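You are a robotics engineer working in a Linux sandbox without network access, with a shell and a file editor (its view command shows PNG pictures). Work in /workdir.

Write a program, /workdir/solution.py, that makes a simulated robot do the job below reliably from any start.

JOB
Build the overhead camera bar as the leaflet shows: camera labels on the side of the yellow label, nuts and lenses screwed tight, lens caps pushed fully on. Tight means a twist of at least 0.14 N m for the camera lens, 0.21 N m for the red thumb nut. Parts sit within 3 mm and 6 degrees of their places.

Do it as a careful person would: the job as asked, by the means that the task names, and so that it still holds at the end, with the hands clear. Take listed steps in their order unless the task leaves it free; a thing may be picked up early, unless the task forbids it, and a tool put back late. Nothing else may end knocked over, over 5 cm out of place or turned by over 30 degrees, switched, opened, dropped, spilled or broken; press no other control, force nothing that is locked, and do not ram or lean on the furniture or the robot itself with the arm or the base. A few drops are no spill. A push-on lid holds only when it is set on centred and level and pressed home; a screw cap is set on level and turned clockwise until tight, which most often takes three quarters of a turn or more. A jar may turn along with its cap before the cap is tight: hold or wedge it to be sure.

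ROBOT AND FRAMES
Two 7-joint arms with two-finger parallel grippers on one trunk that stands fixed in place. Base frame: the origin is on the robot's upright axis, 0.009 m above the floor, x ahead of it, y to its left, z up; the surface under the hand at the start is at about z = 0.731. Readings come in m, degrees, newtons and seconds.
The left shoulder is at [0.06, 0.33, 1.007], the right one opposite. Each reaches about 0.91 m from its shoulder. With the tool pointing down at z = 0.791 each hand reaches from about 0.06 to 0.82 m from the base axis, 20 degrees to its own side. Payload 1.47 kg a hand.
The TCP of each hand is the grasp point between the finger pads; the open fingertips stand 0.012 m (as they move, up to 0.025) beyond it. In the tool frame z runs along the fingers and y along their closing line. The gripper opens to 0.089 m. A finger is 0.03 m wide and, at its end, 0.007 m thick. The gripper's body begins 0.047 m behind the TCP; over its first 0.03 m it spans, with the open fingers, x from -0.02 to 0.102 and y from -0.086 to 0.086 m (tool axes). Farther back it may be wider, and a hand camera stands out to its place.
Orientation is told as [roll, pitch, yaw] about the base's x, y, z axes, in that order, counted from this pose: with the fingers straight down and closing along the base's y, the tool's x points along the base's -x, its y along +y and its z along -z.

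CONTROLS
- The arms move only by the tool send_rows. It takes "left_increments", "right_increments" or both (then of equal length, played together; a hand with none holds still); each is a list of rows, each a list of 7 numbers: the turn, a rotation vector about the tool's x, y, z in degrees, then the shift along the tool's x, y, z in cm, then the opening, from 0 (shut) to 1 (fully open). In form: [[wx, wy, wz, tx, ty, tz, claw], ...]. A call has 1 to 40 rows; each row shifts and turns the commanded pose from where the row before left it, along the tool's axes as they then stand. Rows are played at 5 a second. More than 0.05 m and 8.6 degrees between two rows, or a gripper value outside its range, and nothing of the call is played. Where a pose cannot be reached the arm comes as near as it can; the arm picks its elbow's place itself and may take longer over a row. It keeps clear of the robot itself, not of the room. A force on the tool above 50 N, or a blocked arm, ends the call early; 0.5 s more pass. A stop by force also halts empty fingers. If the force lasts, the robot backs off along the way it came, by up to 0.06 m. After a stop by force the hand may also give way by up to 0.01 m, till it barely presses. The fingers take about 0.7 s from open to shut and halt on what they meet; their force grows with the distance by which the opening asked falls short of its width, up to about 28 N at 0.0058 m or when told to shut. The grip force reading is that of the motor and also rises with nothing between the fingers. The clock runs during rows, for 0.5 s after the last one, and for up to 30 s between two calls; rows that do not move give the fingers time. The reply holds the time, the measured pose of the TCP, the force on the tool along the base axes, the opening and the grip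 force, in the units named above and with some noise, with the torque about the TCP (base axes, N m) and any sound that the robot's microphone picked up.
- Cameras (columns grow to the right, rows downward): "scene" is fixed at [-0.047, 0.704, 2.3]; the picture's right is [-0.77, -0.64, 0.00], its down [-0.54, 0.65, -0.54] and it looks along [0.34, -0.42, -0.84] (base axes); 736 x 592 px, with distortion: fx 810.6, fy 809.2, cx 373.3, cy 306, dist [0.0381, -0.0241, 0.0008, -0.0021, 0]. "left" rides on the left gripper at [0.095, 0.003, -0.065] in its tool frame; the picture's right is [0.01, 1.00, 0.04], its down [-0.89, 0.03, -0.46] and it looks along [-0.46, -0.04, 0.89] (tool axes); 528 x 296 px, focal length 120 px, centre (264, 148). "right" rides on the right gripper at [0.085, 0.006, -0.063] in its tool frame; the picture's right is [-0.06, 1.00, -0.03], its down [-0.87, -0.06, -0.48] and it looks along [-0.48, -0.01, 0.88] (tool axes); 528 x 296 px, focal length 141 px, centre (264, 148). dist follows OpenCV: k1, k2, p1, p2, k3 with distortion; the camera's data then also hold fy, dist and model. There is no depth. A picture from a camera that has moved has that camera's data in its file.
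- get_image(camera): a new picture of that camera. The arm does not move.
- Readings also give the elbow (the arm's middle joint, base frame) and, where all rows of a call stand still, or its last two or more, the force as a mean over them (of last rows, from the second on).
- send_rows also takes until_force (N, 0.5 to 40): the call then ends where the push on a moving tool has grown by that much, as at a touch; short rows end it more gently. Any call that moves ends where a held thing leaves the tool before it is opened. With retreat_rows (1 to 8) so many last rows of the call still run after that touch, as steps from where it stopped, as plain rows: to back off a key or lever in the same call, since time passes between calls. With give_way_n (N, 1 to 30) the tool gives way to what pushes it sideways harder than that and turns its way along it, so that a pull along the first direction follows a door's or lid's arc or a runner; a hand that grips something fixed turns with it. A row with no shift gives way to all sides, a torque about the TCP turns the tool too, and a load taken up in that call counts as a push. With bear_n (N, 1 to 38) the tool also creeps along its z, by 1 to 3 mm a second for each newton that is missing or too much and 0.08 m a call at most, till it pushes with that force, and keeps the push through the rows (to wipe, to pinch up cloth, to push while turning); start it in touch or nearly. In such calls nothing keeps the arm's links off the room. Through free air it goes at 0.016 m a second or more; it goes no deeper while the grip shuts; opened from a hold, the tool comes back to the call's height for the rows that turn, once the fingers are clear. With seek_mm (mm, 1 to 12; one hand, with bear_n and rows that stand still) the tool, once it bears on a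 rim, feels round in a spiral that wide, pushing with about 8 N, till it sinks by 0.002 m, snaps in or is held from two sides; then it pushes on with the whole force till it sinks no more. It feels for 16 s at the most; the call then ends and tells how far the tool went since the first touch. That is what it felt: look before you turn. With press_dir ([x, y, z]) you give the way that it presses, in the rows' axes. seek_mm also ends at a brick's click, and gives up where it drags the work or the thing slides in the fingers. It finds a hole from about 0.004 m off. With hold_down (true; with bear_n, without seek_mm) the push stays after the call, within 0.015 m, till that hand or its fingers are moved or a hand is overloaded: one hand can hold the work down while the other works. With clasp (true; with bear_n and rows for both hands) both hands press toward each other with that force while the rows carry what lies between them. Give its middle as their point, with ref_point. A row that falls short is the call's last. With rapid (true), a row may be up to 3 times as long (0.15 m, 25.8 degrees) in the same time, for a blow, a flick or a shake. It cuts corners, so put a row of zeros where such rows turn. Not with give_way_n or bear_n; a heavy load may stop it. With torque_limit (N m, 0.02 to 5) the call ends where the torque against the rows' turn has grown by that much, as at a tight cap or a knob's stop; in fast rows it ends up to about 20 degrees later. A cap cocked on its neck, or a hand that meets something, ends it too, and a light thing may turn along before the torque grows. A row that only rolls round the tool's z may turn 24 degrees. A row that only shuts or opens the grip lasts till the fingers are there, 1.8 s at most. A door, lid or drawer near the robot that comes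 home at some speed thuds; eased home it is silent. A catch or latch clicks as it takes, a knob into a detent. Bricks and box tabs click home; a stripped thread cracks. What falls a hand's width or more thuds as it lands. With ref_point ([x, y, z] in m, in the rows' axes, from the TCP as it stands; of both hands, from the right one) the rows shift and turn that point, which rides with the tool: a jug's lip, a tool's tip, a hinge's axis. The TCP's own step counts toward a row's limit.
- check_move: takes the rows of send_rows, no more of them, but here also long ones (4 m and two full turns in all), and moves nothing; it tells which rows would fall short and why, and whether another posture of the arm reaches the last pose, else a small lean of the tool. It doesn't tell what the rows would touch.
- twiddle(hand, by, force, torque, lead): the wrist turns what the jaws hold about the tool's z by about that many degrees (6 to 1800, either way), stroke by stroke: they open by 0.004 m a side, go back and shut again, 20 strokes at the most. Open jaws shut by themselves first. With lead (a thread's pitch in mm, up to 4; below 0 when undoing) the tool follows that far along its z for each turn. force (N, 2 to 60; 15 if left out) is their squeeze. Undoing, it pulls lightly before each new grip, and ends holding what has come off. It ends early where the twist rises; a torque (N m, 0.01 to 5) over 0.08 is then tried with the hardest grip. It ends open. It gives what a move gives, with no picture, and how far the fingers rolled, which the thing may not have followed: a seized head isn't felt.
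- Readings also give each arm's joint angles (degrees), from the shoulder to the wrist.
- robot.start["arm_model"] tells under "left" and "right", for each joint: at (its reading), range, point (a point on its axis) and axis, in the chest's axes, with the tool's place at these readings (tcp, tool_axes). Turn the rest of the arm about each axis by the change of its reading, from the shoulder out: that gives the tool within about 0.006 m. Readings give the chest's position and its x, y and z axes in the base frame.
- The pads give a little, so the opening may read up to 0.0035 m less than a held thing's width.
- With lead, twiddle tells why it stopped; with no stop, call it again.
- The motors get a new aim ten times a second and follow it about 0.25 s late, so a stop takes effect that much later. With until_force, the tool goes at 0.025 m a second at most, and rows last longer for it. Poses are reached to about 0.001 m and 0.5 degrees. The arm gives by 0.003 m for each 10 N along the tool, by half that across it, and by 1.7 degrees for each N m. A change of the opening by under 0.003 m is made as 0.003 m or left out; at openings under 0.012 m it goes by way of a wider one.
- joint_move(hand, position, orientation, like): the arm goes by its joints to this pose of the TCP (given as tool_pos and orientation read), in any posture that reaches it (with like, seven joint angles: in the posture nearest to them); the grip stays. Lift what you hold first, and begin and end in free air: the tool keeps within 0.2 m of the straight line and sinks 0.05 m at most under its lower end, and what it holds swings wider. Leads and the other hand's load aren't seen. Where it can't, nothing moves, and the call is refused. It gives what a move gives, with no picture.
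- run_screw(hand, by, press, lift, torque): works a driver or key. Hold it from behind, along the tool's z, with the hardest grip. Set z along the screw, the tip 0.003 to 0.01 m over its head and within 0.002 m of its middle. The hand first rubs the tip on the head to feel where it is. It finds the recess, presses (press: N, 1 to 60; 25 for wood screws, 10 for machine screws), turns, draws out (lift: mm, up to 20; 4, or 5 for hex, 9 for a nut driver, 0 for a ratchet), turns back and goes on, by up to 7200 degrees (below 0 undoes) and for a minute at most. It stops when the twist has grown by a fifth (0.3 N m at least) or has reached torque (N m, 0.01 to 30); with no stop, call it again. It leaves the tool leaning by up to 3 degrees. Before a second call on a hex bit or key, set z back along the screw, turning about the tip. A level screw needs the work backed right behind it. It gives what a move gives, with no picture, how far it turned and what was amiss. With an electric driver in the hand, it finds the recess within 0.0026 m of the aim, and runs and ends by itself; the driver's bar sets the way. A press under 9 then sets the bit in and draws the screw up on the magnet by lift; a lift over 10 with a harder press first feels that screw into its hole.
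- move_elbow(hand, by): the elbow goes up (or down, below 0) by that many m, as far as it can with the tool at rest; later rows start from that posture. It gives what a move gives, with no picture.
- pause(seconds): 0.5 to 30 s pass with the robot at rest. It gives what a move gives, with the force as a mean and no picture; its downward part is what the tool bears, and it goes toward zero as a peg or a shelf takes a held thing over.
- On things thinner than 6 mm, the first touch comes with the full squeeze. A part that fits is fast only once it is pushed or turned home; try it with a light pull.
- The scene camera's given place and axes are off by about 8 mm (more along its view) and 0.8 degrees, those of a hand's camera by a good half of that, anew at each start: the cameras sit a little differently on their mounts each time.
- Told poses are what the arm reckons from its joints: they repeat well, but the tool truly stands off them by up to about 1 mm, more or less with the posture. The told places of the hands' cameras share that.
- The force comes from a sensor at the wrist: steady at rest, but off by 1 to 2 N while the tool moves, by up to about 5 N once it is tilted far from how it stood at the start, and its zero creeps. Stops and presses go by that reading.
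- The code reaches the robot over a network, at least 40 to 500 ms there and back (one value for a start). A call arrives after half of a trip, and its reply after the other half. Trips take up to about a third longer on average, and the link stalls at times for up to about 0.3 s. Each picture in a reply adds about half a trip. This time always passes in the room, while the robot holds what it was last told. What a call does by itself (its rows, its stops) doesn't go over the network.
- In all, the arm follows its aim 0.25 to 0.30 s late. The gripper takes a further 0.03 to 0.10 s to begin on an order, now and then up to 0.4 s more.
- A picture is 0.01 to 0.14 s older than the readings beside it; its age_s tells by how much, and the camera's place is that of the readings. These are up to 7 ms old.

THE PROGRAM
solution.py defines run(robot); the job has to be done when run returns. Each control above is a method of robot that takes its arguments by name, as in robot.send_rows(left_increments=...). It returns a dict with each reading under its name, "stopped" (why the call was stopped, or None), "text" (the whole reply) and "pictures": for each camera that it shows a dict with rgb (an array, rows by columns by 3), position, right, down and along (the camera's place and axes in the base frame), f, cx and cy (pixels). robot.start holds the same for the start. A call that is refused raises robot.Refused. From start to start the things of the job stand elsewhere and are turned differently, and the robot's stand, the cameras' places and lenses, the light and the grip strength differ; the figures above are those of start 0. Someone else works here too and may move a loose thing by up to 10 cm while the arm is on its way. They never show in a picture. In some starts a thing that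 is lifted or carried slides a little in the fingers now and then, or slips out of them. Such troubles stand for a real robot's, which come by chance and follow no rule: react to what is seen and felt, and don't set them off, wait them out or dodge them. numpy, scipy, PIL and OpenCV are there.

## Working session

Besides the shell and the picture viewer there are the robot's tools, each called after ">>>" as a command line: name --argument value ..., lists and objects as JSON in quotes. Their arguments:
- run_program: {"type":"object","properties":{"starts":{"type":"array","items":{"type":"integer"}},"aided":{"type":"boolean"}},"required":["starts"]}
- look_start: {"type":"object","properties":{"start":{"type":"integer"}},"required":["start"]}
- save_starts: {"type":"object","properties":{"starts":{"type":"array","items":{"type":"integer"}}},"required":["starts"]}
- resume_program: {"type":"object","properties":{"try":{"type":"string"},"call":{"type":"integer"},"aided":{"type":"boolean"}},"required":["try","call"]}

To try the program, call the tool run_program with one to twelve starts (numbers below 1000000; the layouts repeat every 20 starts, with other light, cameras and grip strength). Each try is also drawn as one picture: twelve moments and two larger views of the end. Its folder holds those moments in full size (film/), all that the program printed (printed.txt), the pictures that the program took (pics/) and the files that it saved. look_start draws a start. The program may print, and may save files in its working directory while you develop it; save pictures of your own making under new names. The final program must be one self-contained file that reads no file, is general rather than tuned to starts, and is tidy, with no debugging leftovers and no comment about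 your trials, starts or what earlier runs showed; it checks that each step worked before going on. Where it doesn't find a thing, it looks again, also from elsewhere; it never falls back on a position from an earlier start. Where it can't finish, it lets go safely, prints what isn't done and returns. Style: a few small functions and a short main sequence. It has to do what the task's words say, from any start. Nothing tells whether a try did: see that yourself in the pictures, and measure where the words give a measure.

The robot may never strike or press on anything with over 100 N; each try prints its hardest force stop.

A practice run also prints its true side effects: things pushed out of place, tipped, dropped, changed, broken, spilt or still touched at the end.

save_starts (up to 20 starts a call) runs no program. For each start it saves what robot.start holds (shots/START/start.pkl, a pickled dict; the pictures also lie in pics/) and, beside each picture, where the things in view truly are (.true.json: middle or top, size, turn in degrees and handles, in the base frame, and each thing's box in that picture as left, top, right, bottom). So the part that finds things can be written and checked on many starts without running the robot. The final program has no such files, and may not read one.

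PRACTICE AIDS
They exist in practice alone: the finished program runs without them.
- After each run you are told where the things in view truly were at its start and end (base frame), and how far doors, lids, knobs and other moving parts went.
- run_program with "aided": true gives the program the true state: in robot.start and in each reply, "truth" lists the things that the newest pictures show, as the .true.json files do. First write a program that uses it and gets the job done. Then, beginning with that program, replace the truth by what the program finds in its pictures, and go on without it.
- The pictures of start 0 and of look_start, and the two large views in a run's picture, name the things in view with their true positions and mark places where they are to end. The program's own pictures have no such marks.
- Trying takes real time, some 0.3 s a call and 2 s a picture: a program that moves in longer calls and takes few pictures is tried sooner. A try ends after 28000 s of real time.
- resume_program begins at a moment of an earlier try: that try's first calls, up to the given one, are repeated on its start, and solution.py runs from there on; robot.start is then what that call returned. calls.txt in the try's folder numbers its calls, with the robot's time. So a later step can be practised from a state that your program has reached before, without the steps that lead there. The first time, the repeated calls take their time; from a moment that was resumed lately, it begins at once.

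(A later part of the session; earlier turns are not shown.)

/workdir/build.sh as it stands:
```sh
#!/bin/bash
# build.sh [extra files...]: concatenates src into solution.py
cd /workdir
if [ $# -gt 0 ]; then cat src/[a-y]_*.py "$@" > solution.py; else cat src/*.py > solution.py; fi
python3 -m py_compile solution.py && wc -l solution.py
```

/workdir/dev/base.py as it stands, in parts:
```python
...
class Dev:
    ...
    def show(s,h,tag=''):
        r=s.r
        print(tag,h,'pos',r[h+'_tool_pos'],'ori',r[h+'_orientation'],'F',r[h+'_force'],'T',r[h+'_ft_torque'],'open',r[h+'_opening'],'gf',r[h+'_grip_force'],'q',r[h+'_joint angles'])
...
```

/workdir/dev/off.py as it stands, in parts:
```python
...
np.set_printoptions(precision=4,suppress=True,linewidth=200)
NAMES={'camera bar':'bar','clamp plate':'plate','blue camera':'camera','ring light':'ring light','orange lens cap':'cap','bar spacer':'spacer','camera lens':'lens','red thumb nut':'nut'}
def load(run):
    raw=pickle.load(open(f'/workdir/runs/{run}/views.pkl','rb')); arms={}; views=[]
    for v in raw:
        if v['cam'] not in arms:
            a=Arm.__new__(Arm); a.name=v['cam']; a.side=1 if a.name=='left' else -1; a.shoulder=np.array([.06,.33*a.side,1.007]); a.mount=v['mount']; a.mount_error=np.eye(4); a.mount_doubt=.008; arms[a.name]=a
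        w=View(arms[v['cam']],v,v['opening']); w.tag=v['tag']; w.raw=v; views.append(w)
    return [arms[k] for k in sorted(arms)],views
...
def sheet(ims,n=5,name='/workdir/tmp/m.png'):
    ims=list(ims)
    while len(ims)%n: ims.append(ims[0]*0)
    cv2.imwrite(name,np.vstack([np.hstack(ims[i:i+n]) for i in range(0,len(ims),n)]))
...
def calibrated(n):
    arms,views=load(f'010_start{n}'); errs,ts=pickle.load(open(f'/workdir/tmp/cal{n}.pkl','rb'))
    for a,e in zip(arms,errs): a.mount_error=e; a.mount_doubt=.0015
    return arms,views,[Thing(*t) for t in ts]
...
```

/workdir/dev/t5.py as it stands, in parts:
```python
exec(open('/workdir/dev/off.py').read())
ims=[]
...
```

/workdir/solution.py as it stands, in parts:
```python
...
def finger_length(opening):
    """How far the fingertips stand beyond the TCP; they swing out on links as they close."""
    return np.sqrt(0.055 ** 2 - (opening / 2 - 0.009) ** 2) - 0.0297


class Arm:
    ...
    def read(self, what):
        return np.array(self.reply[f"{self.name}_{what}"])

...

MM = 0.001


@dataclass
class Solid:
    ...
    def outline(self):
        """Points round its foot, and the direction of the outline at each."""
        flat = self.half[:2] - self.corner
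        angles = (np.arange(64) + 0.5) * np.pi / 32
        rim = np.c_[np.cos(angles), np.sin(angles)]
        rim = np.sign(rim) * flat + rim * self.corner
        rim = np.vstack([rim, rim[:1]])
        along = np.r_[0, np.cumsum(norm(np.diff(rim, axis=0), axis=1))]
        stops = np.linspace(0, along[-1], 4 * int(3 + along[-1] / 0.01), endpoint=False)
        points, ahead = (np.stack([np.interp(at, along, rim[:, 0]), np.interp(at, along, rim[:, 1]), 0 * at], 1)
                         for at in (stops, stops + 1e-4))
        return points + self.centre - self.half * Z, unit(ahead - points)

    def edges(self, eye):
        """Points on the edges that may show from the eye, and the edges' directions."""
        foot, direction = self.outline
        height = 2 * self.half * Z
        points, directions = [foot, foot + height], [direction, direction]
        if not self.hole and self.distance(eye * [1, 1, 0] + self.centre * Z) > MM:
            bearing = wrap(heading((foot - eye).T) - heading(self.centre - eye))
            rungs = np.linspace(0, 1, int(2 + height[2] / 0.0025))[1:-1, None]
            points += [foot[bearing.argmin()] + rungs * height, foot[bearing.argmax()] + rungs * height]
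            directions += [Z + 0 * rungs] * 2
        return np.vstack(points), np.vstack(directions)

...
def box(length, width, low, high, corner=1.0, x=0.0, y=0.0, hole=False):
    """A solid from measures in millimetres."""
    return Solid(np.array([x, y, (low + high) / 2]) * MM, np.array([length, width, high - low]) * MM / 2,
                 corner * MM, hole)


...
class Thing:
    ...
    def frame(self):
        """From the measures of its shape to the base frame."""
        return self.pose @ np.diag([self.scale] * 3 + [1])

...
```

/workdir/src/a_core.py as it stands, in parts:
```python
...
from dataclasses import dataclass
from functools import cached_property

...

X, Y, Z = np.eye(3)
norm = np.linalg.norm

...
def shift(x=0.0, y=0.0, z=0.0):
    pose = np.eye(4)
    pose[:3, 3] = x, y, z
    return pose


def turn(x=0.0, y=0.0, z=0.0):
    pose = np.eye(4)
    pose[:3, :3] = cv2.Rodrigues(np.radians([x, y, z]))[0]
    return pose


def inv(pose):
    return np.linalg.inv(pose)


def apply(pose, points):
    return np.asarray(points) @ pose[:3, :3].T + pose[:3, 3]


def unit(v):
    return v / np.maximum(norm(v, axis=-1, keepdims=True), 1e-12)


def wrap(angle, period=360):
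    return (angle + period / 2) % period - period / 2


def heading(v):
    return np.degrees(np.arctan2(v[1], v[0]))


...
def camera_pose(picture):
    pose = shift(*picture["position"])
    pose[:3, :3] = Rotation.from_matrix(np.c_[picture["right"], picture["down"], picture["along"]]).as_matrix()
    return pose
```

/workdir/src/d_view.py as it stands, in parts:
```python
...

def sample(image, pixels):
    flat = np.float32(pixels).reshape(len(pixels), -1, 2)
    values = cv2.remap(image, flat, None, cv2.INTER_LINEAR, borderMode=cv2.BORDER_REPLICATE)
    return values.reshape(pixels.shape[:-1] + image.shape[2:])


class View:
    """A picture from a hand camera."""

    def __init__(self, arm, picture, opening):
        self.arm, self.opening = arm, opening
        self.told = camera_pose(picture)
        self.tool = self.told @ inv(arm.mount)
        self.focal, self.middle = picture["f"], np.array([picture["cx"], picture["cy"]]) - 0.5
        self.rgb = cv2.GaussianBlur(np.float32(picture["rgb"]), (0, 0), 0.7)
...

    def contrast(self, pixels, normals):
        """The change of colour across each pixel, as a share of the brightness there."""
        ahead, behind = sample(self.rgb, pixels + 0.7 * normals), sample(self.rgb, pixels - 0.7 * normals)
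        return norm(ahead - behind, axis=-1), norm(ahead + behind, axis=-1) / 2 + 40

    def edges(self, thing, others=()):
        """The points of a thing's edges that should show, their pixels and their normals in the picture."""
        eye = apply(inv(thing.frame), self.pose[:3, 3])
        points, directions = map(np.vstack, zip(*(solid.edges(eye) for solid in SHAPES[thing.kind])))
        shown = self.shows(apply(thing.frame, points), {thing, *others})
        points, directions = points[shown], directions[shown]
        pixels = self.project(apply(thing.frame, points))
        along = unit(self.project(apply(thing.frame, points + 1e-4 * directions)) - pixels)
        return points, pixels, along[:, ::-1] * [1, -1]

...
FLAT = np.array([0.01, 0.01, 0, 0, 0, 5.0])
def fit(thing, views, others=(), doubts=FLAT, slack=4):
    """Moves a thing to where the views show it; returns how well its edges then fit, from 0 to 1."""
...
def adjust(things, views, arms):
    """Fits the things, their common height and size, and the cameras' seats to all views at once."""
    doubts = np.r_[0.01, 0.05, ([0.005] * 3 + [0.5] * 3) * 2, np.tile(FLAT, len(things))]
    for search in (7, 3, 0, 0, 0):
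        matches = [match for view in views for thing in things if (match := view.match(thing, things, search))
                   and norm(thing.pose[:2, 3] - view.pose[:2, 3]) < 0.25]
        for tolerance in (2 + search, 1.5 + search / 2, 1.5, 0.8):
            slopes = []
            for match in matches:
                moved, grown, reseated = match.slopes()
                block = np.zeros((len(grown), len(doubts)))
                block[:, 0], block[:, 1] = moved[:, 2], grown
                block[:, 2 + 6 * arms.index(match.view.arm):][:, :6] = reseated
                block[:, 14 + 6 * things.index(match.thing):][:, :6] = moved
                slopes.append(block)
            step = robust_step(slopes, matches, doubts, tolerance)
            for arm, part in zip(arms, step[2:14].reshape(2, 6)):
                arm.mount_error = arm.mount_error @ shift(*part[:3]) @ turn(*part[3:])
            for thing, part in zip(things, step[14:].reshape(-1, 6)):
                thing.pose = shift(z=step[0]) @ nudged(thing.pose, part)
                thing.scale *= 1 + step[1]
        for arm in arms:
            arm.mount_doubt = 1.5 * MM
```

```bash
cd /workdir
cat > src/c_shapes.py <<'E'
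# ---------------------------------------------------------------- shapes

@dataclass
class Solid:
    """An upright box with round corners, or a cylinder; one without a colour is a hole."""
    centre: np.ndarray
    half: np.ndarray
    corner: float
    colour: tuple

    @cached_property
    def outline(self):
        """Points round its foot, and the direction of the outline at each."""
        angles = (np.arange(65) + 0.5) * np.pi / 32
        rim = np.c_[np.cos(angles), np.sin(angles)]
        rim = np.sign(rim) * (self.half[:2] - self.corner) + rim * self.corner
        along = np.r_[0, np.cumsum(norm(np.diff(rim, axis=0), axis=1))]
        stops = np.linspace(0, along[-1], 4 * int(3 + along[-1] / 0.01), endpoint=False)
        points, ahead = (np.stack([np.interp(at, along, rim[:, 0]), np.interp(at, along, rim[:, 1]), 0 * at], 1)
                         for at in (stops, stops + 1e-4))
        return points + self.centre - self.half * Z, unit(ahead - points)

    def faces(self):
        """Points on its faces, and at each the outward normal times the area that it stands for."""
        foot, direction = (values[::2] for values in self.outline)
        height = 2 * self.half * Z
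        side = np.cross(direction, height / 3) * norm(foot[1] - foot[0])
        grid = np.mgrid[-4:5, -4:5, 0:1].reshape(3, -1).T * self.half / 4.5 + self.centre
        grid = grid[self.distance(grid) < 0]
        top = 0 * grid + Z * self.half[0] * self.half[1] / 4.5 ** 2
        return (np.vstack([grid + height / 2, grid - height / 2] + [foot + height * k / 6 for k in (1, 3, 5)]),
                np.vstack([top, -top] + [side] * 3))

    def edges(self, eye):
        """Points on the edges that may show from the eye, and the edges' directions."""
        foot, direction = self.outline
        height = 2 * self.half * Z
        points, directions = [foot, foot + height], [direction, direction]
        if self.colour and self.distance(eye * LEVEL + self.centre * Z) > MM:
            bearing = wrap(heading((foot - eye).T) - heading(self.centre - eye))
            rungs = np.linspace(0, 1, int(2 + height[2] / 0.0025))[1:-1, None]
            points += [foot[bearing.argmin()] + rungs * height, foot[bearing.argmax()] + rungs * height]
            directions += [Z + 0 * rungs] * 2
        return np.vstack(points), np.vstack(directions)

    def distance(self, points):
        beyond = np.abs(points - self.centre) - self.half
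        inset = beyond[..., :2] + self.corner
        across = norm(np.maximum(inset, 0), axis=-1) + np.minimum(inset.max(-1), 0) - self.corner
        return np.maximum(across, beyond[..., 2])

    def hides(self, points, eye):
        """Whether it stands between each point and the eye."""
        start, ray, half = points - self.centre, eye - points + 1e-9, self.half - 0.3 * MM
        is_round = self.corner >= self.half[0]
        half[:2] -= 0 if is_round else 0.3 * self.corner
        ends = np.sort([(-half - start) / ray, (half - start) / ray], axis=0)
        enter, leave = np.maximum(ends[0].max(-1), 0), np.minimum(ends[1].min(-1), 1)
        if is_round:
            length = (ray[..., :2] ** 2).sum(-1)
            nearest = -(start[..., :2] * ray[..., :2]).sum(-1) / length
            chord = np.sqrt(np.maximum(nearest ** 2 + (half[0] ** 2 - (start[..., :2] ** 2).sum(-1)) / length, 0))
            enter, leave = np.maximum(enter, nearest - chord), np.minimum(leave, nearest + chord)
        return enter < leave


def box(colour, length, width, low, high, corner=0.0, x=0.0, y=0.0):
    """A solid from measures in millimetres."""
    return Solid(np.array([x, y, (low + high) / 2]) * MM, np.array([length, width, high - low]) * MM / 2,
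                 corner * MM, colour)


def disc(colour, diameter, low, high, x=0.0, y=0.0):
    return box(colour, diameter, diameter, low, high, diameter / 2, x, y)


class Shape:
    def __init__(self, *solids):
        self.solids = solids
        self.bodies = [solid for solid in solids if solid.colour and solid.half[:2].min() > 2 * MM]
        low = np.min([solid.centre - solid.half for solid in self.bodies], axis=0)
        high = np.max([solid.centre + solid.half for solid in self.bodies], axis=0)
        self.bounds = Solid((low + high) / 2, (high - low) / 2, 0.0, HOLE)

    @cached_property
    def skin(self):
        """The points of the faces that lie open, their weighted normals and their colours."""
        faces = [(*solid.faces(), solid.colour) for solid in self.solids if solid.colour]
        points, normals, colours = map(np.vstack, zip(*(np.broadcast_arrays(*face) for face in faces)))
        bare = np.all([solid.distance(points + unit(normals) * (1e-4 if solid.colour else -1e-4)) > 0
                       for solid in self.solids], axis=0)
        return points[bare], normals[bare], colours[bare]


# Colours are shares of the table's own; sizes are nominal, and their common scale is measured.
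HOLE, PALE, DARK, BLUE = None, (1.05, 1.07, 1.17), (0.3, 0.3, 0.34), (0.26, 0.5, 1.05)
YELLOW, RED, ORANGE = (1.1, 0.86, 0.28), (0.85, 0.2, 0.2), (1.05, 0.55, 0.28)
POCKETS, STUDS = (-125, 0, 125), (-62.5, 62.5)
SHAPES = {
    "bar": Shape(box(PALE, 350, 56, 0, 20, 3), box(YELLOW, 110, 2, 4, 18, y=-27.3),
                 *(box(HOLE, 42.5, 42.5, 14, 20, x=x) for x in POCKETS), *(disc(PALE, 6, 20, 71.5, x) for x in STUDS)),
    "plate": Shape(box(DARK, 310, 46, 0, 5, 5), *(disc(HOLE, 34, 0, 5, x) for x in POCKETS),
                   *(disc(HOLE, 7, 0, 5, x) for x in STUDS)),
    "camera": Shape(box(BLUE, 40, 40, 0, 36, 2.5), box(PALE, 33, 2, 12, 31, y=-19.3), box(DARK, 13, 2, 17, 23, y=19.3),
                    disc(DARK, 32, 36, 44), disc(HOLE, 27.5, 38, 44)),
    "cap": Shape(disc(ORANGE, 38, 0, 12), disc(HOLE, 33.2, 0, 9)),
    "nut": Shape(disc(RED, 27, 5, 17), disc(RED, 16, 0, 5), disc(HOLE, 7, 0, 17)),
    "lens": Shape(disc(PALE, 25.4, 0, 4), disc(DARK, 32, 4, 38), disc(PALE, 32.4, 20, 22.5), disc(DARK, 30.5, 38, 40)),
    "ring light": Shape(disc(PALE, 54, 0, 14), disc(HOLE, 33.2, 0, 14),
                        *(disc(DARK, 3.6, 13, 14.2, *22 * turn(z=30 * k)[:2, 0]) for k in range(12))),
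    "spacer": Shape(disc(PALE, 17.6, 0, 30), disc(HOLE, 7, 0, 30)),
    "leaflet": Shape(box(PALE, 300, 410, -1, 0, x=150)),
    "leaflet stand": Shape(box(PALE, 320, 420, -200, 5, x=155)),
    "plate rest": Shape(*(box(PALE, 30, 70, -11, 0, x=x) for x in (-65, 65))),
}


@cache
def hand_shape(gap):
    """The gripper in its tool frame, with each finger so many millimetres from the middle."""
    tip = finger_length(2 * gap * MM) / MM
    fingers = [solid for side in (1, -1) for solid in (
        box(DARK, 31, 8, tip - 25, tip, y=side * (gap + 4)), box(DARK, 32, 14, tip - 50, tip - 25, y=side * (gap + 7)),
        box(DARK, 36, 24, -50, tip - 45, y=side * (gap + 18)))]
    return Shape(*fingers, box(DARK, 40, 2 * gap + 86, -80, -47), box(PALE, 76, 110, -160, -62))


@dataclass(eq=False)
class Thing:
    kind: str
    pose: np.ndarray
    scale: float = 1.0

    @cached_property
    def shape(self):
        return SHAPES[self.kind]

    @property
    def frame(self):
        """From the measures of its shape to the base frame."""
        return self.pose @ np.diag([self.scale] * 3 + [1])

    @property
    def centre(self):
        return apply(self.frame, self.shape.bounds.centre)

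    def extent(self, direction):
        """How far it reaches from its centre along one of its axes, given in the base frame."""
        return self.scale * self.shape.bounds.half[np.abs(direction @ self.pose[:3, :3]).argmax()]

    def turned(self, rotation, floor):
        """A copy, turned about its own centre and axes, that rests on the floor."""
        copy = Thing(self.kind, self.pose @ rotation, self.scale)
        copy.shape = self.shape
        copy.pose = shift(*self.centre * LEVEL + (floor + copy.extent(Z)) * Z - copy.centre) @ copy.pose
        return copy

    def distance(self, points):
        """How near the nearest point comes to it, up to 0.1 m."""
        local = apply(inv(self.frame), np.atleast_2d(points))
        local = local[self.shape.bounds.distance(local) < 0.1]
        return min(solid.distance(local).min() for solid in self.shape.bodies) * self.scale if len(local) else 0.1

    def hides(self, points, eye):
        back = inv(self.frame)
        points, eye = apply(back, points), apply(back, eye)
        hidden = self.shape.bounds.hides(points, eye)
        if hidden.any():
            hidden[hidden] = np.any([solid.hides(points[hidden], eye) for solid in self.shape.bodies], axis=0)
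        return hidden

    def edges(self, eye):
        """Points and directions, in its own measures, of the edges that may show from the eye."""
        eye = apply(inv(self.frame), eye)
        return map(np.vstack, zip(*(solid.edges(eye) for solid in self.shape.solids)))


E
python3 - <<'E'
s=open('/workdir/src/a_core.py').read()
s=s.replace("from functools import cached_property","from functools import cache, cached_property")
s=s.replace("X, Y, Z = np.eye(3)\n","MM = 0.001\nX, Y, Z = np.eye(3)\nLEVEL = X + Y\n")
open('/workdir/src/a_core.py','w').write(s)
s=open('/workdir/src/d_view.py').read()
a=s.index('class View:'); b=s.index('    def contrast(')
s=s[:a]+'''def likeness(seen, colour):
    """How alike two colours are, from 0 to 1; a shadow counts for less than a change of hue."""
    gap = np.log((seen + 0.1) / np.add(colour, 0.1))
    return np.exp(-(gap.mean(-1) / 0.7) ** 2 - gap.var(-1) / 0.25 ** 2)


class View:
    """A picture from a hand camera."""

    def __init__(self, arm, picture, opening):
        self.arm, self.told = arm, camera_pose(picture)
        self.tool = self.told @ inv(arm.mount)
        self.focal, self.middle = picture["f"], np.array([picture["cx"], picture["cy"]]) - 0.5
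        self.rgb = cv2.GaussianBlur(np.float32(picture["rgb"]), (0, 0), 0.7)
        hand = np.zeros(self.rgb.shape[:2], np.uint8)
        for solid in hand_shape(round(opening / 2 / MM)).solids:
            pixels = self.project(apply(self.tool, solid.centre + CORNERS * solid.half))
            cv2.fillConvexPoly(hand, cv2.convexHull(np.int32(pixels.round())), 1)
        self.clear = ndimage.binary_erosion(hand == 0, iterations=2 if arm.calibrated else 8)
        tabletop = np.mgrid[0.38:0.77:0.01, -0.4:0.4:0.01, 0:1].reshape(3, -1).T + TABLE_GUESS * Z
        tabletop = tabletop[self.shows(tabletop) & (norm(tabletop - self.eye, axis=1) < 0.4)]
        if len(tabletop) > 300:
            arm.white = np.percentile(sample(self.rgb, self.project(tabletop)), 65, axis=0)
        self.white = np.float32(arm.white)

    @property
    def pose(self):
        return self.told @ self.arm.mount_error

    @property
    def eye(self):
        return self.pose[:3, 3]

    def project(self, points):
        local = apply(inv(self.pose), points)
        return local[..., :2] / np.maximum(local[..., 2:], 5 * MM) * self.focal + self.middle

    def colours(self, points):
        return sample(self.rgb, self.project(points)) / self.white

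    def shows(self, points, things=()):
        """Whether each point is in the picture, and behind neither the gripper nor the things."""
        pixels = np.clip(self.project(points).round(), 0, np.array(self.clear.shape[::-1]) - 1).astype(int)
        shown = self.clear[pixels[..., 1], pixels[..., 0]]
        for thing in things:
            shown[shown] = ~thing.hides(points[shown], self.eye)
        return shown

    def blockers(self, thing, others):
        """The thing itself and those of the others that may stand before it."""
        sight = np.linspace(thing.centre, self.eye, 20)
        return {thing} | {other for other in others if norm(sight - other.centre, axis=1).min()
                          < norm(thing.shape.bounds.half) + norm(other.shape.bounds.half)}

    def compare(self, thing, others):
        """The area in pixels over which a thing has its proper colours, and the area that it should show."""
        points, normals, colours = thing.shape.skin
        points, normals = apply(thing.frame, points), normals @ thing.pose[:3, :3].T
        areas = (normals * (self.eye - points)).sum(1) * self.focal ** 2 / norm(self.eye - points, axis=1) ** 3
        shown = areas > 0
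        shown[shown] = self.shows(points[shown], self.blockers(thing, others))
        lit = colours * (0.55 + 0.45 * np.maximum(unit(normals)[:, 2:], 0))
        return areas * shown @ likeness(self.colours(points), lit), areas @ shown

'''+s[b:]
a=s.index('        eye = apply(inv(thing.frame), self.pose[:3, 3])'); b=s.index('        points, directions = points[shown]')
s=s[:a]+'''        points, directions = thing.edges(self.eye)
        shown = self.shows(apply(thing.frame, points), self.blockers(thing, others))
'''+s[b:]
s=s.replace("arm.mount_doubt = 1.5 * MM","arm.calibrated = True")
s=s.replace("def sample(image","TABLE_GUESS = 0.74\nCORNERS = np.array(list(itertools.product((-1, 1), repeat=3)))\n\n\ndef sample(image",1)
open('/workdir/src/d_view.py','w').write(s)
s=open('/workdir/dev/off.py').read()
s=s.replace("a.mount_doubt=.008","a.calibrated=False; a.white=np.ones(3)*180").replace("a.mount_doubt=.0015","a.calibrated=True")
open('/workdir/dev/off.py','w').write(s)
E
cat > dev/t6.py <<'E'
exec(open('/workdir/dev/off.py').read())
ims=[]
for n,(x,y,yaw) in {4:(.807,.027,-1.5),5:(.826,-.04,-1.5),6:(.825,-.073,-1.5),7:(.838,-.295,-12),11:(.872,.09,-6),19:(.873,-.02,7.5)}.items():
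    arms,views,things=calibrated(n); z0=[t for t in things if t.kind=='bar'][0].pose[2,3]
    res=[]
    for tilt in range(46,72,3):
      for s in (.95,1,1.04):
        t=Thing('leaflet',shift(x,y,z0)@turn(z=yaw)@turn(y=-tilt),s)
        vs=sorted(views,key=lambda v:norm(v.eye-t.centre))[:10]
        q=fit(t,vs,things,slack=2); res.append((round(q,3),tilt,s,t))
    res.sort(key=lambda r:-r[0]); print(n,[r[:3] for r in res[:4]]); t=res[0][3]
    for v in (views[3],views[17],views[4]):
        im=v.raw['rgb'][:,:,::-1].copy(); im[~v.clear]//=2
        for p in v.edges(t,things)[1]: cv2.circle(im,tuple(p.round().astype(int)),0,(0,255,0))
        ims.append(im)
sheet(ims[:12],3)
E
time python3 dev/t6.py
```

```text
4 [(np.float64(0.491), 64, 1.04), (np.float64(0.48), 67, 1.04), (np.float64(0.477), 61, 1.04), (np.float64(0.424), 55, 1.04)]
5 [(np.float64(0.539), 61, 0.95), (np.float64(0.525), 58, 0.95), (np.float64(0.515), 64, 0.95), (np.float64(0.503), 67, 0.95)]
6 [(np.float64(0.618), 64, 1), (np.float64(0.608), 61, 1), (np.float64(0.588), 67, 1), (np.float64(0.564), 58, 1)]
7 [(np.float64(0.566), 61, 1), (np.float64(0.548), 64, 1), (np.float64(0.521), 67, 1), (np.float64(0.514), 58, 1)]
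11 [(np.float64(0.605), 52, 1), (np.float64(0.6), 55, 1), (np.float64(0.598), 61, 1), (np.float64(0.596), 64, 1)]
19 [(np.float64(0.522), 58, 1.04), (np.float64(0.505), 55, 1.04), (np.float64(0.504), 64, 1.04), (np.float64(0.496), 67, 1.04)]
real	0m9.903s
user	0m9.768s
sys	0m0.181s
```

View /workdir/tmp/m.png

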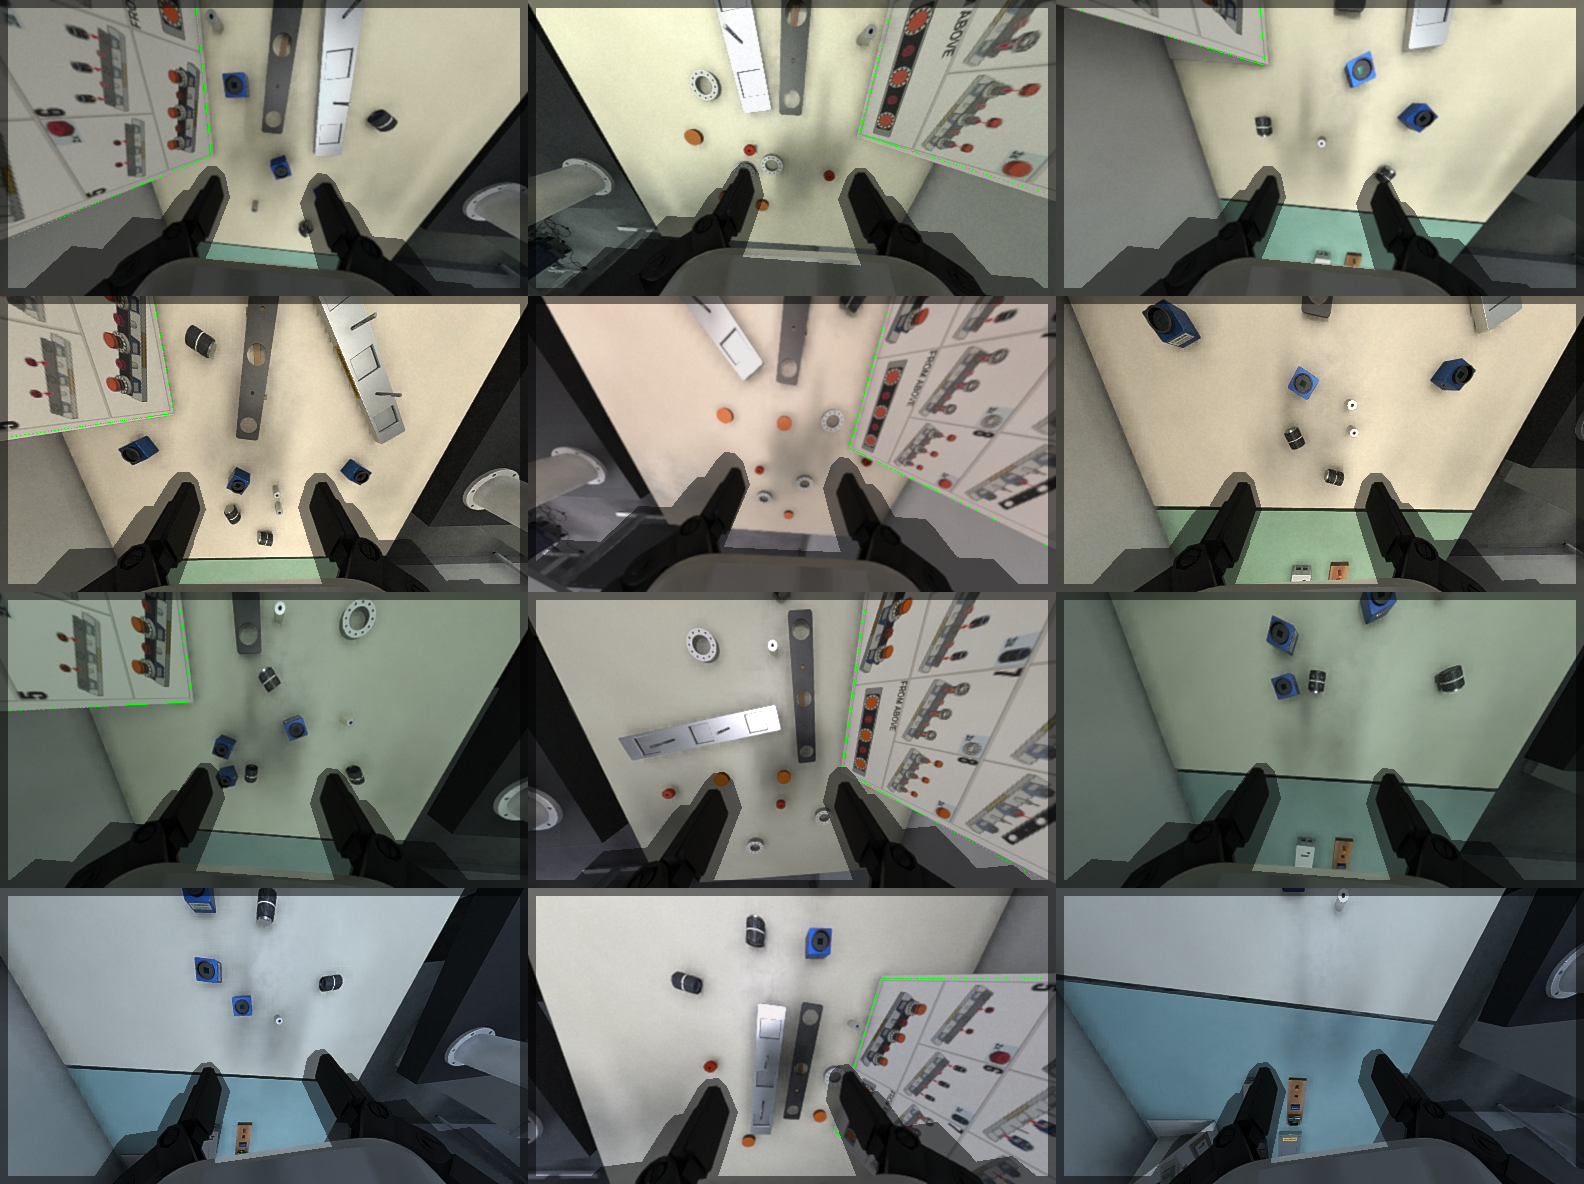

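```bash
cd /workdir && sed -i 's/"leaflet": Shape(box(PALE, 300, 410, -1, 0, x=150))/"leaflet": Shape(box(PALE, 360, 410, -1, 0, x=180))/; s/box(PALE, 320, 420, -200, 5, x=155)/box(PALE, 400, 420, -200, 5, x=195)/' src/c_shapes.py && cat > src/e_find.py <<'E'
# ---------------------------------------------------------------- finding things

CELL = 0.002
QUARTERS = [turn(z=90 * k) for k in range(4)]
LYING, FLIPPED = turn(y=-90), turn(y=180)


def nearest_views(views, thing, count):
    showing = [view for view in views if view.shows(thing.centre + 0.01 * CORNERS).any()]
    return sorted(showing, key=lambda view: norm(view.eye - thing.centre))[:count]


def judge(thing, views, others, doubts=FLAT, slack=3):
    """Fits a thing to the views; returns how well its edges and colours then agree with them, from 0 to 1."""
    edges = fit(thing, nearest_views(views, thing, 4), others, doubts, slack)
    alike, area = np.sum([view.compare(thing, others) for view in nearest_views(views, thing, 10)] + [(0, 1)], axis=0)
    return edges * alike / area


def best_way_round(thing, views, others, tumbled=False, slack=3):
    """Of the ways in which a thing can lie with the same outline, the best fitting one, and its score."""
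    turns = {"bar": QUARTERS[::2], "camera": QUARTERS}.get(thing.kind, QUARTERS[:1])
    if tumbled and thing.kind == "camera":
        turns = [a @ b for a in turns for b in [turns[0], FLIPPED] + [LYING @ spin for spin in turns]]
    elif thing.kind not in ("bar", "plate", "spacer") and (tumbled or abs(thing.pose[2, 2]) < 0.5):
        turns = [turns[0], FLIPPED]
    options = [thing.turned(rotation, thing.centre[2] - thing.extent(Z)) for rotation in turns]
    scores = [judge(option, views, others, slack=slack) for option in options]
    return max(scores), options[np.argmax(scores)]


class Plan:
    """The table from above, put together from views, for things whose tops are at a given height."""

    def __init__(self, views, height):
        eyes = np.array([view.eye[:2] for view in views])
        (x0, y0), (x1, y1) = eyes.min(0) - 0.2, eyes.max(0) + 0.2
        self.points = np.mgrid[x0:x1:CELL, y0:y1:CELL, 0:1][..., 0].transpose(1, 2, 0) + height * Z
        total = np.full(self.points.shape[:2], 0.01)
        colours, grain = np.zeros(self.points.shape), np.zeros(total.shape, complex)
        for view, (row, column) in zip(views, np.int32((eyes - (x0, y0)) / CELL)):
            near = np.s_[max(row - 130, 0):row + 130, max(column - 130, 0):column + 130]
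            points = self.points[near]
            weight = view.shows(points) * (view.eye[2] - height) ** 6 / norm(points - view.eye, axis=-1) ** 8
            seen = view.colours(points)
            ahead, aside = np.gradient(np.log(seen + 0.2), axis=(0, 1))
            squared = ((ahead + 1j * aside) ** 2).mean(-1)
            grain[near] += weight * squared / (np.abs(squared) + 0.05 ** 2)
            colours[near] += weight[..., None] * seen
            total[near] += weight
        # The grain tells how sharp an edge is and, by twice its angle, which way it runs.
        self.colours, self.grain = colours / total[..., None], ndimage.gaussian_filter(grain / total, 0.7)

    def mean_over(self, image, points, weights=1.0):
        """At each cell, the mean of the weighted image over the points, counted from that cell."""
        cells = np.int32(np.round(points[:, :2] / CELL))
        reach = np.abs(cells).max(0)
        kernel = np.zeros(2 * reach + 1, np.float32)
        np.add.at(kernel, tuple((cells + reach).T), weights / len(points))
        return cv2.filter2D(np.float32(image), -1, kernel, borderType=cv2.BORDER_CONSTANT)

    def candidates(self, model, yaws, others, with_colour=True):
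        """Copies of a model, which stands at the origin, in the places that look most like it."""
        points, directions = model.edges(10 * Z)
        points, directions = apply(model.frame, points), directions @ model.pose[:3, :3].T
        shown = ~model.hides(points, 10 * Z) & (np.abs(points[:, 2] - self.points[0, 0, 2]) < 0.02)
        points, grain = points[shown], -(directions[shown] @ [1, 1j, 0]) ** 2
        skin, normals, colours = model.shape.skin
        on_top = unit(normals) @ model.pose[2, :3] > 0.3
        alike = likeness(self.colours, np.median(colours[on_top], axis=0))
        best, best_yaw = np.zeros(alike.shape), np.zeros(alike.shape)
        for yaw in yaws:
            outline, turned = apply(turn(z=yaw), points), grain * np.exp(2j * np.radians(yaw))
            score = (0.1 + self.mean_over(self.grain.real, outline, turned.real)
                     + self.mean_over(self.grain.imag, outline, turned.imag))
            if with_colour:
                score *= self.mean_over(alike, apply(turn(z=yaw) @ model.frame, skin[on_top]))
            best, best_yaw = np.maximum(best, score), np.where(score > best, yaw, best_yaw)
        peaks = np.argwhere((best == ndimage.maximum_filter(best, 15)) & (best > 0.06))
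        for row, column in sorted(peaks, key=lambda cell: -best[tuple(cell)]):
            place = self.points[row, column]
            if all(other.distance(place) > 6 * MM for other in others):
                yield model.moved(shift(*place * LEVEL) @ turn(z=best_yaw[row, column]) @ model.pose)


def find(model, count, views, others, tumbled=False, slack=3):
    """The things most like a model, with their scores; the model rests at the origin as they should."""
    is_round = model.kind not in ("bar", "plate", "camera")
    lying = abs(model.pose[2, 2]) < 0.5
    yaws = [0] if is_round and not lying else range(0, 180, 2 if model.kind in ("bar", "plate") else 15)
    plan = Plan(views, model.centre[2] + (0.3 if is_round and lying else 1) * model.extent(Z) * (model.kind != "bar")
                - 0.016 * (model.kind == "bar"))
    guesses = itertools.islice(plan.candidates(model, yaws, others), count + 2)
    scored = [best_way_round(guess, views, others, tumbled, slack) for guess in guesses]
    found = []
    for score, thing in sorted(scored, key=lambda entry: -entry[0]):
        if all(norm(thing.centre - other.centre) > 0.015 for _, other in found):
            found.append((score, thing))
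    return found


def find_leaflet(views, table):
    model = Thing("leaflet", shift(z=table) @ turn(y=-62))
    guesses = (guess for guess in Plan(views, table).candidates(model, range(-24, 25, 1), [], with_colour=False)
               if 0.74 < guess.pose[0, 3] < 0.95)
    options = [Thing("leaflet", guess.pose @ shift(y=aside), scale) for guess in itertools.islice(guesses, 2)
               for aside in (-0.02, 0, 0.02) for scale in (0.94, 0.98, 1.02, 1.06)]
    return max(options, key=lambda option: fit(option, nearest_views(views, option, 8), slack=2))


E
python3 - <<'E'
s=open('/workdir/src/c_shapes.py').read()
a=s.index('    def turned(self'); b=s.index('    def distance(self, points):\n        """How near')
s=s[:a]+'''    def moved(self, pose):
        copy = Thing(self.kind, pose, self.scale)
        copy.shape = self.shape
        return copy

    def turned(self, rotation, floor):
        """A copy, turned about its own centre and axes, that rests on the floor."""
        copy = self.moved(self.pose @ rotation)
        return self.moved(shift(*self.centre * LEVEL + (floor + copy.extent(Z)) * Z - copy.centre) @ copy.pose)

'''+s[b:]
open('/workdir/src/c_shapes.py','w').write(s)
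E
cat > dev/t7.py <<'E'
exec(open('/workdir/dev/off.py').read())
COUNTS={'bar':1,'plate':1,'camera':3,'cap':3,'nut':2,'lens':3,'ring light':3,'spacer':2}
def cmp(t,things):
    ts=[u for u in things if u.kind==t.kind]
    if not ts: return '?'
    u=min(ts,key=lambda u:norm(u.centre-t.centre)); d=norm(u.centre-t.centre)*1000
    ax=2 if t.kind not in('bar','camera','plate') else 0
    a=np.degrees(np.arccos(np.clip(u.pose[:3,ax]@t.pose[:3,ax],-1,1)))
    if t.kind=='plate': a=min(a,180-a)
    return 'x' if d>6 else 'ok' if d<2 and a<6 else '%.1fmm/%.0f'%(d,a)
for n in map(int,sys.argv[1:]):
    arms,views,things=calibrated(n); bar=[t for t in things if t.kind=='bar'][0]; z0=bar.pose[2,3]; s=bar.scale
    views=[v for v in views if v.tag=='survey']; others=[]; t0=time.time()
    l=find_leaflet(views,z0); print(n,'leaflet',l.pose[:2,3],heading(l.pose[:,0]).round(1),l.scale,round(time.time()-t0,1))
    for k,c in COUNTS.items():
        t0=time.time(); m=Thing(k,np.eye(4),s).turned(LYING if k=='lens' else np.eye(4),z0+.011*(k=='plate'))
        f=find(m,c,views,others); others+=[t for _,t in f[:c]]
        print('  ',k,' '.join('%.2f:%s'%(sc,cmp(t,things)) for sc,t in f),'%.1fs'%(time.time()-t0))
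E
python3 dev/t7.py 4 5 6 7 11 19
```

```text
4 leaflet [0.8399 0.0355] -2.0 0.94 1.0
   bar 0.48:ok 0.27:x 0.25:x 2.7s
   plate 0.55:ok 0.34:x 0.30:x 2.6s
   camera 0.36:ok 0.34:ok 0.33:ok 0.7s
   cap 0.44:ok 0.44:ok 0.43:ok 0.05:x 0.04:x 0.2s
   nut 0.35:? 0.27:? 0.04:? 0.03:? 0.2s
   lens 0.10:x 0.09:x 0.05:x 0.04:x 0.04:x 0.7s
   ring light 0.14:x 0.13:x 0.05:x 0.05:x 0.04:x 0.3s
   spacer 0.58:ok 0.38:ok 0.18:x 0.16:x 0.2s
5 leaflet [ 0.8535 -0.0577] -0.1 0.94 0.9
   bar 0.63:ok 0.30:x 0.10:x 2.6s
   plate 0.64:ok 0.38:x 0.31:x 2.7s
   camera 0.35:ok 0.34:ok 0.7s
   cap 0.41:ok 0.40:ok 0.36:ok 0.06:x 0.04:x 0.2s
   nut 0.20:? 0.14:? 0.03:? 0.03:? 0.2s
   lens 0.07:x 0.07:x 0.05:x 0.05:x 0.05:x 0.6s
   ring light 0.15:x 0.12:x 0.05:x 0.04:x 0.04:x 0.4s
   spacer 0.59:ok 0.57:ok 0.28:x 0.21:x 0.2s
6 leaflet [ 0.7394 -0.0774] 3.2 0.98 1.0
   bar 0.46:0.2mm/180 0.27:x 0.25:x 2.9s
   plate 0.66:ok 0.36:x 0.27:x 2.9s
   camera 0.32:ok 0.31:ok 0.30:0.4mm/89 0.8s
   cap 0.52:ok 0.45:ok 0.08:x 0.07:x 0.06:x 0.3s
   nut 0.30:? 0.30:? 0.03:? 0.03:? 0.2s
   lens 0.11:x 0.09:x 0.07:x 0.07:x 0.04:x 0.8s
   ring light 0.24:3.9mm/0 0.15:x 0.14:x 0.12:x 0.07:x 0.4s
   spacer 0.47:ok 0.44:ok 0.23:x 0.13:x 0.2s
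7 leaflet [ 0.8642 -0.293 ] -12.2 1.02 1.2
   bar 0.40:ok 0.26:x 0.09:x 2.9s
   plate 0.63:ok 0.39:x 0.38:x 2.9s
   camera 0.43:ok 0.41:0.1mm/89 0.40:ok 0.7s
   cap 0.52:ok 0.46:ok 0.09:x 0.05:x 0.03:x 0.2s
   nut 0.26:? 0.24:? 0.03:? 0.03:? 0.2s
   lens 0.37:3.8mm/94 0.13:x 0.08:x 0.06:x 0.05:x 0.6s
   ring light 0.17:x 0.05:x 0.04:x 0.04:x 0.03:x 0.3s
   spacer 0.54:ok 0.32:ok 0.28:x 0.24:x 0.2s
11 leaflet [0.7731 0.0913] 1.1 1.02 0.9
   bar 0.61:ok 0.41:x 2.4s
   plate 0.66:2.4mm/0 0.49:x 0.38:x 2.4s
   camera 0.39:ok 0.38:ok 0.37:ok 0.8s
   cap 0.52:ok 0.43:ok 0.37:ok 0.05:x 0.04:x 0.2s
   nut 0.36:? 0.32:? 0.2s
   lens 0.11:x 0.07:x 0.06:x 0.02:x 0.02:x 0.7s
   ring light 0.14:x 0.13:x 0.13:x 0.05:x 0.03:x 0.3s
   spacer 0.51:ok 0.51:ok 0.24:x 0.23:x 0.2s
19 leaflet [0.7527 0.0013] 18.8 0.98 0.9
   bar 0.46:ok 0.32:x 0.26:x 2.6s
   plate 0.59:ok 0.34:x 0.32:x 2.6s
   camera 0.39:ok 0.31:ok 0.31:ok 0.8s
   cap 0.64:ok 0.56:ok 0.42:ok 0.05:x 0.04:x 0.2s
   nut 0.29:x 0.21:ok 0.2s
   lens 0.08:x 0.05:x 0.02:x 0.02:x 0.02:x 0.6s
   ring light 0.04:x 0.04:x 0.04:x 0.03:x 0.03:x 0.4s
   spacer 0.35:ok 0.18:x 0.17:x 0.15:x 0.2s
```

```bash
cd /workdir && cat > dev/t8.py <<'E'
exec(open('/workdir/dev/off.py').read())
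arms,views,things=calibrated(19); bar=[t for t in things if t.kind=='bar'][0]; z0=bar.pose[2,3]; s=bar.scale
views=[v for v in views if v.tag=='survey']
ims=[]
for h in (0,.014):
    p=Plan(views,z0+h)
    g=p.grain; hsv=np.stack([np.angle(g)%(2*np.pi)/2/np.pi*180,g.real*0+255,np.clip(abs(g),0,1)*255],-1).astype(np.uint8)
    a=np.clip(p.colours[...,::-1]*200,0,255).astype(np.uint8).copy()
    if h:
      for k,c in (('ring light',(0,0,255)),('lens',(255,0,0))):
        m=Thing(k,np.eye(4),s).turned(LYING if k=='lens' else np.eye(4),z0); print(m.centre,m.shape.bounds)
        for t in itertools.islice(p.candidates(m,range(0,180,15),[]),6): cv2.circle(a,tuple(((t.centre-p.points[0,0])[1::-1]/CELL).astype(int)),3,c,-1)
    ims+=[a[::-1,::-1],cv2.cvtColor(hsv,cv2.COLOR_HSV2BGR)[::-1,::-1]]
sheet(ims,2)
E
python3 dev/t8.py
```

```text
[0.     0.     0.7413] Solid(centre=array([0.   , 0.   , 0.007]), half=array([0.027, 0.027, 0.007]), corner=0.0, colour=None)
[0.     0.     0.7505] Solid(centre=array([0.  , 0.  , 0.02]), half=array([0.0162, 0.0162, 0.02  ]), corner=0.0, colour=None)
```

View /workdir/tmp/m.png

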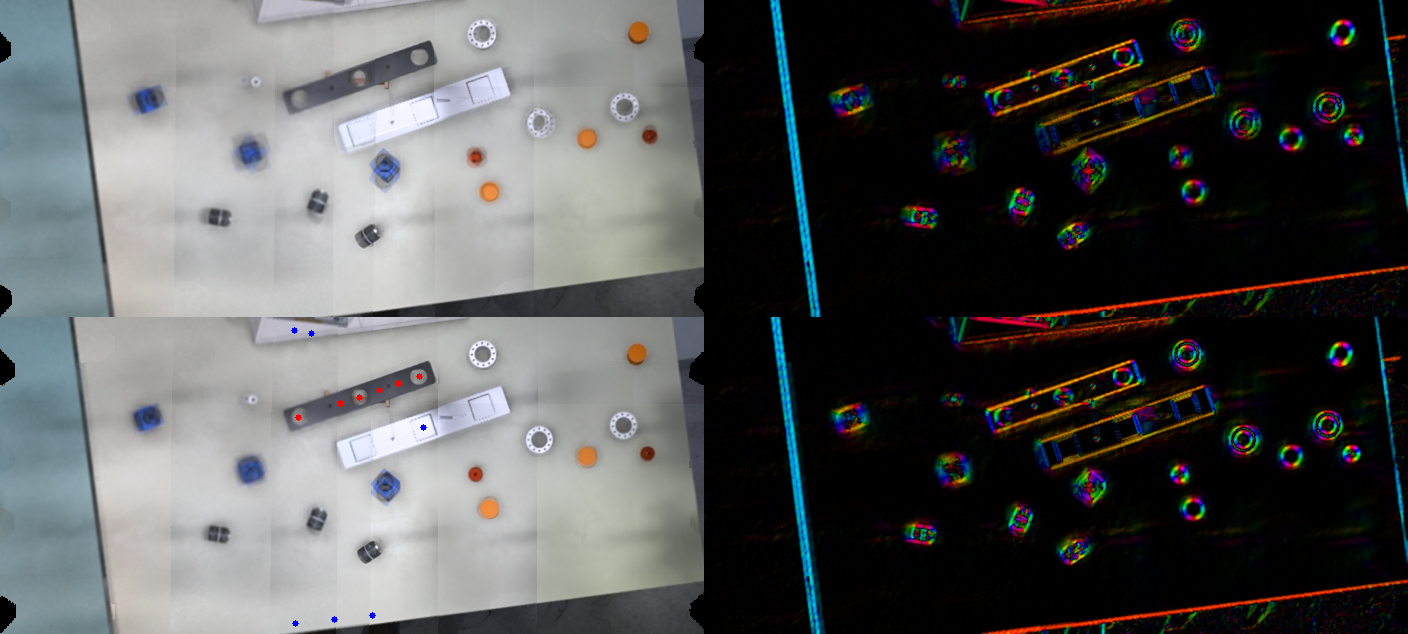

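```bash
cd /workdir && python3 - <<'E'
s=open('/workdir/src/e_find.py').read()
s=s.replace('''        on_top = unit(normals) @ model.pose[2, :3] > 0.3
        alike = likeness(self.colours, np.median(colours[on_top], axis=0))
''','''        shares = np.maximum(normals @ model.pose[2, :3], 0)
        alike = likeness(self.colours, np.average(colours, axis=0, weights=shares))
''').replace("apply(turn(z=yaw) @ model.frame, skin[on_top]))","apply(turn(z=yaw) @ model.frame, skin), shares / shares.mean())")
s=s.replace("eyes.min(0) - 0.2, eyes.max(0) + 0.2","eyes.min(0) - 0.26, eyes.max(0) + 0.26")
s=s.replace("def __init__(self, views, height):","def __init__(self, views, height, others=()):")
s=s.replace("weight = view.shows(points) *","weight = view.shows(points, screens) *").replace("        total = np.full(","        screens = [other for other in others if other.kind == \"leaflet\"]\n        total = np.full(")
s=s.replace('''- 0.016 * (model.kind == "bar"))''','''- 0.016 * (model.kind == "bar"), others)''')
s=s.replace("yaws = [0] if is_round","yaws = [0, 10, 20] if is_round")
open('/workdir/src/e_find.py','w').write(s)
s=open('/workdir/src/c_shapes.py').read()
s=s.replace('''        points, directions = [foot, foot + height], [direction, direction]
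''','''        if height[2] < 2 * MM:
            return foot + height, direction
        points, directions = [foot, foot + height], [direction, direction]
''')
open('/workdir/src/c_shapes.py','w').write(s)
E
sed -i 's/^    for k,c in COUNTS.items():/    others=[l]\n    for k,c in COUNTS.items():/' dev/t7.py; python3 dev/t7.py 4 5 6 7 11 19
```

```text
4 leaflet [0.8399 0.0355] -2.0 0.94 1.1
   bar 0.48:ok 0.27:x 0.25:x 3.6s
   plate 0.55:ok 0.34:x 0.30:x 3.8s
   camera 0.36:ok 0.34:ok 0.33:ok 0.11:x 0.07:x 1.2s
   cap 0.44:ok 0.44:ok 0.43:ok 0.05:x 0.04:x 0.5s
   nut 0.35:? 0.27:? 0.4s
   lens 0.54:ok 0.41:ok 0.19:4.7mm/92 0.16:x 0.13:x 1.0s
   ring light 0.52:ok 0.33:ok 0.28:ok 0.08:x 0.07:x 0.6s
   spacer 0.58:ok 0.38:ok 0.17:x 0.08:x 0.4s
5 leaflet [ 0.8535 -0.0577] -0.1 0.94 1.1
   bar 0.63:ok 0.35:x 0.30:x 3.6s
   plate 0.64:ok 0.38:x 0.31:x 3.6s
   camera 0.39:ok 0.35:ok 0.34:ok 0.05:x 1.1s
   cap 0.41:ok 0.39:ok 0.36:ok 0.06:x 0.03:x 0.5s
   nut 0.20:? 0.14:? 0.4s
   lens 0.60:ok 0.59:ok 0.07:x 0.06:x 0.06:x 1.0s
   ring light 0.28:ok 0.26:ok 0.26:ok 0.11:x 0.11:x 0.6s
   spacer 0.59:ok 0.57:ok 0.29:x 0.16:x 0.4s
6 leaflet [ 0.7394 -0.0774] 3.2 0.98 1.2
   bar 0.46:0.2mm/180 0.30:x 0.25:x 3.9s
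   plate 0.66:ok 0.23:x 0.23:x 3.7s
   camera 0.32:ok 0.31:ok 0.30:0.4mm/89 0.09:x 1.2s
   cap 0.51:ok 0.45:ok 0.30:ok 0.07:x 0.05:x 0.5s
   nut 0.31:? 0.30:? 0.5s
   lens 0.09:x 0.07:x 0.07:x 0.06:x 0.04:x 1.0s
   ring light 0.73:ok 0.36:ok 0.34:ok 0.09:x 0.09:x 0.6s
   spacer 0.47:ok 0.44:ok 0.29:x 0.26:x 0.4s
7 leaflet [ 0.864  -0.2932] -12.1 1.02 1.3
   bar 0.40:ok 0.26:x 0.26:x 3.9s
   plate 0.63:ok 0.39:x 0.38:x 3.7s
   camera 0.43:ok 0.41:0.1mm/89 0.40:ok 0.09:x 0.08:x 1.2s
   cap 0.52:ok 0.46:ok 0.35:ok 0.09:x 0.05:x 0.5s
   nut 0.26:? 0.24:? 0.5s
   lens 0.29:x 0.22:1.5mm/87 0.21:x 0.07:x 0.06:x 1.0s
   ring light 0.37:ok 0.28:ok 0.23:ok 0.17:x 0.11:x 0.6s
   spacer 0.54:ok 0.32:ok 0.24:x 0.23:x 0.4s
11 leaflet [0.7731 0.0913] 1.1 1.02 1.2
   bar 0.61:ok 0.41:x 0.40:x 3.6s
   plate 0.66:2.4mm/0 0.49:x 0.38:x 3.5s
   camera 0.38:ok 0.38:ok 0.37:ok 0.09:x 1.2s
   cap 0.52:ok 0.43:ok 0.37:ok 0.05:x 0.05:x 0.5s
   nut 0.36:? 0.32:? 0.4s
   lens 0.22:x 0.17:x 0.15:x 0.13:x 0.08:x 1.0s
   ring light 0.78:ok 0.63:ok 0.55:ok 0.10:x 0.10:x 0.6s
   spacer 0.51:ok 0.51:ok 0.27:x 0.24:x 0.4s
19 leaflet [0.7527 0.0013] 18.8 0.98 1.2
   bar 0.46:ok 0.34:x 0.32:x 3.5s
   plate 0.59:ok 0.34:x 0.32:x 3.8s
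   camera 0.38:ok 0.31:ok 0.31:ok 0.07:x 0.06:x 1.8s
   cap 0.64:ok 0.56:ok 0.42:ok 0.13:x 0.05:x 0.5s
   nut 0.29:x 0.21:ok 0.5s
   lens 0.25:5.1mm/89 0.20:4.1mm/95 0.09:x 0.09:x 0.07:x 1.1s
   ring light 0.74:ok 0.47:ok 0.46:ok 0.12:x 0.11:x 0.6s
   spacer 0.34:ok 0.18:ok 0.17:x 0.15:x 0.4s
```

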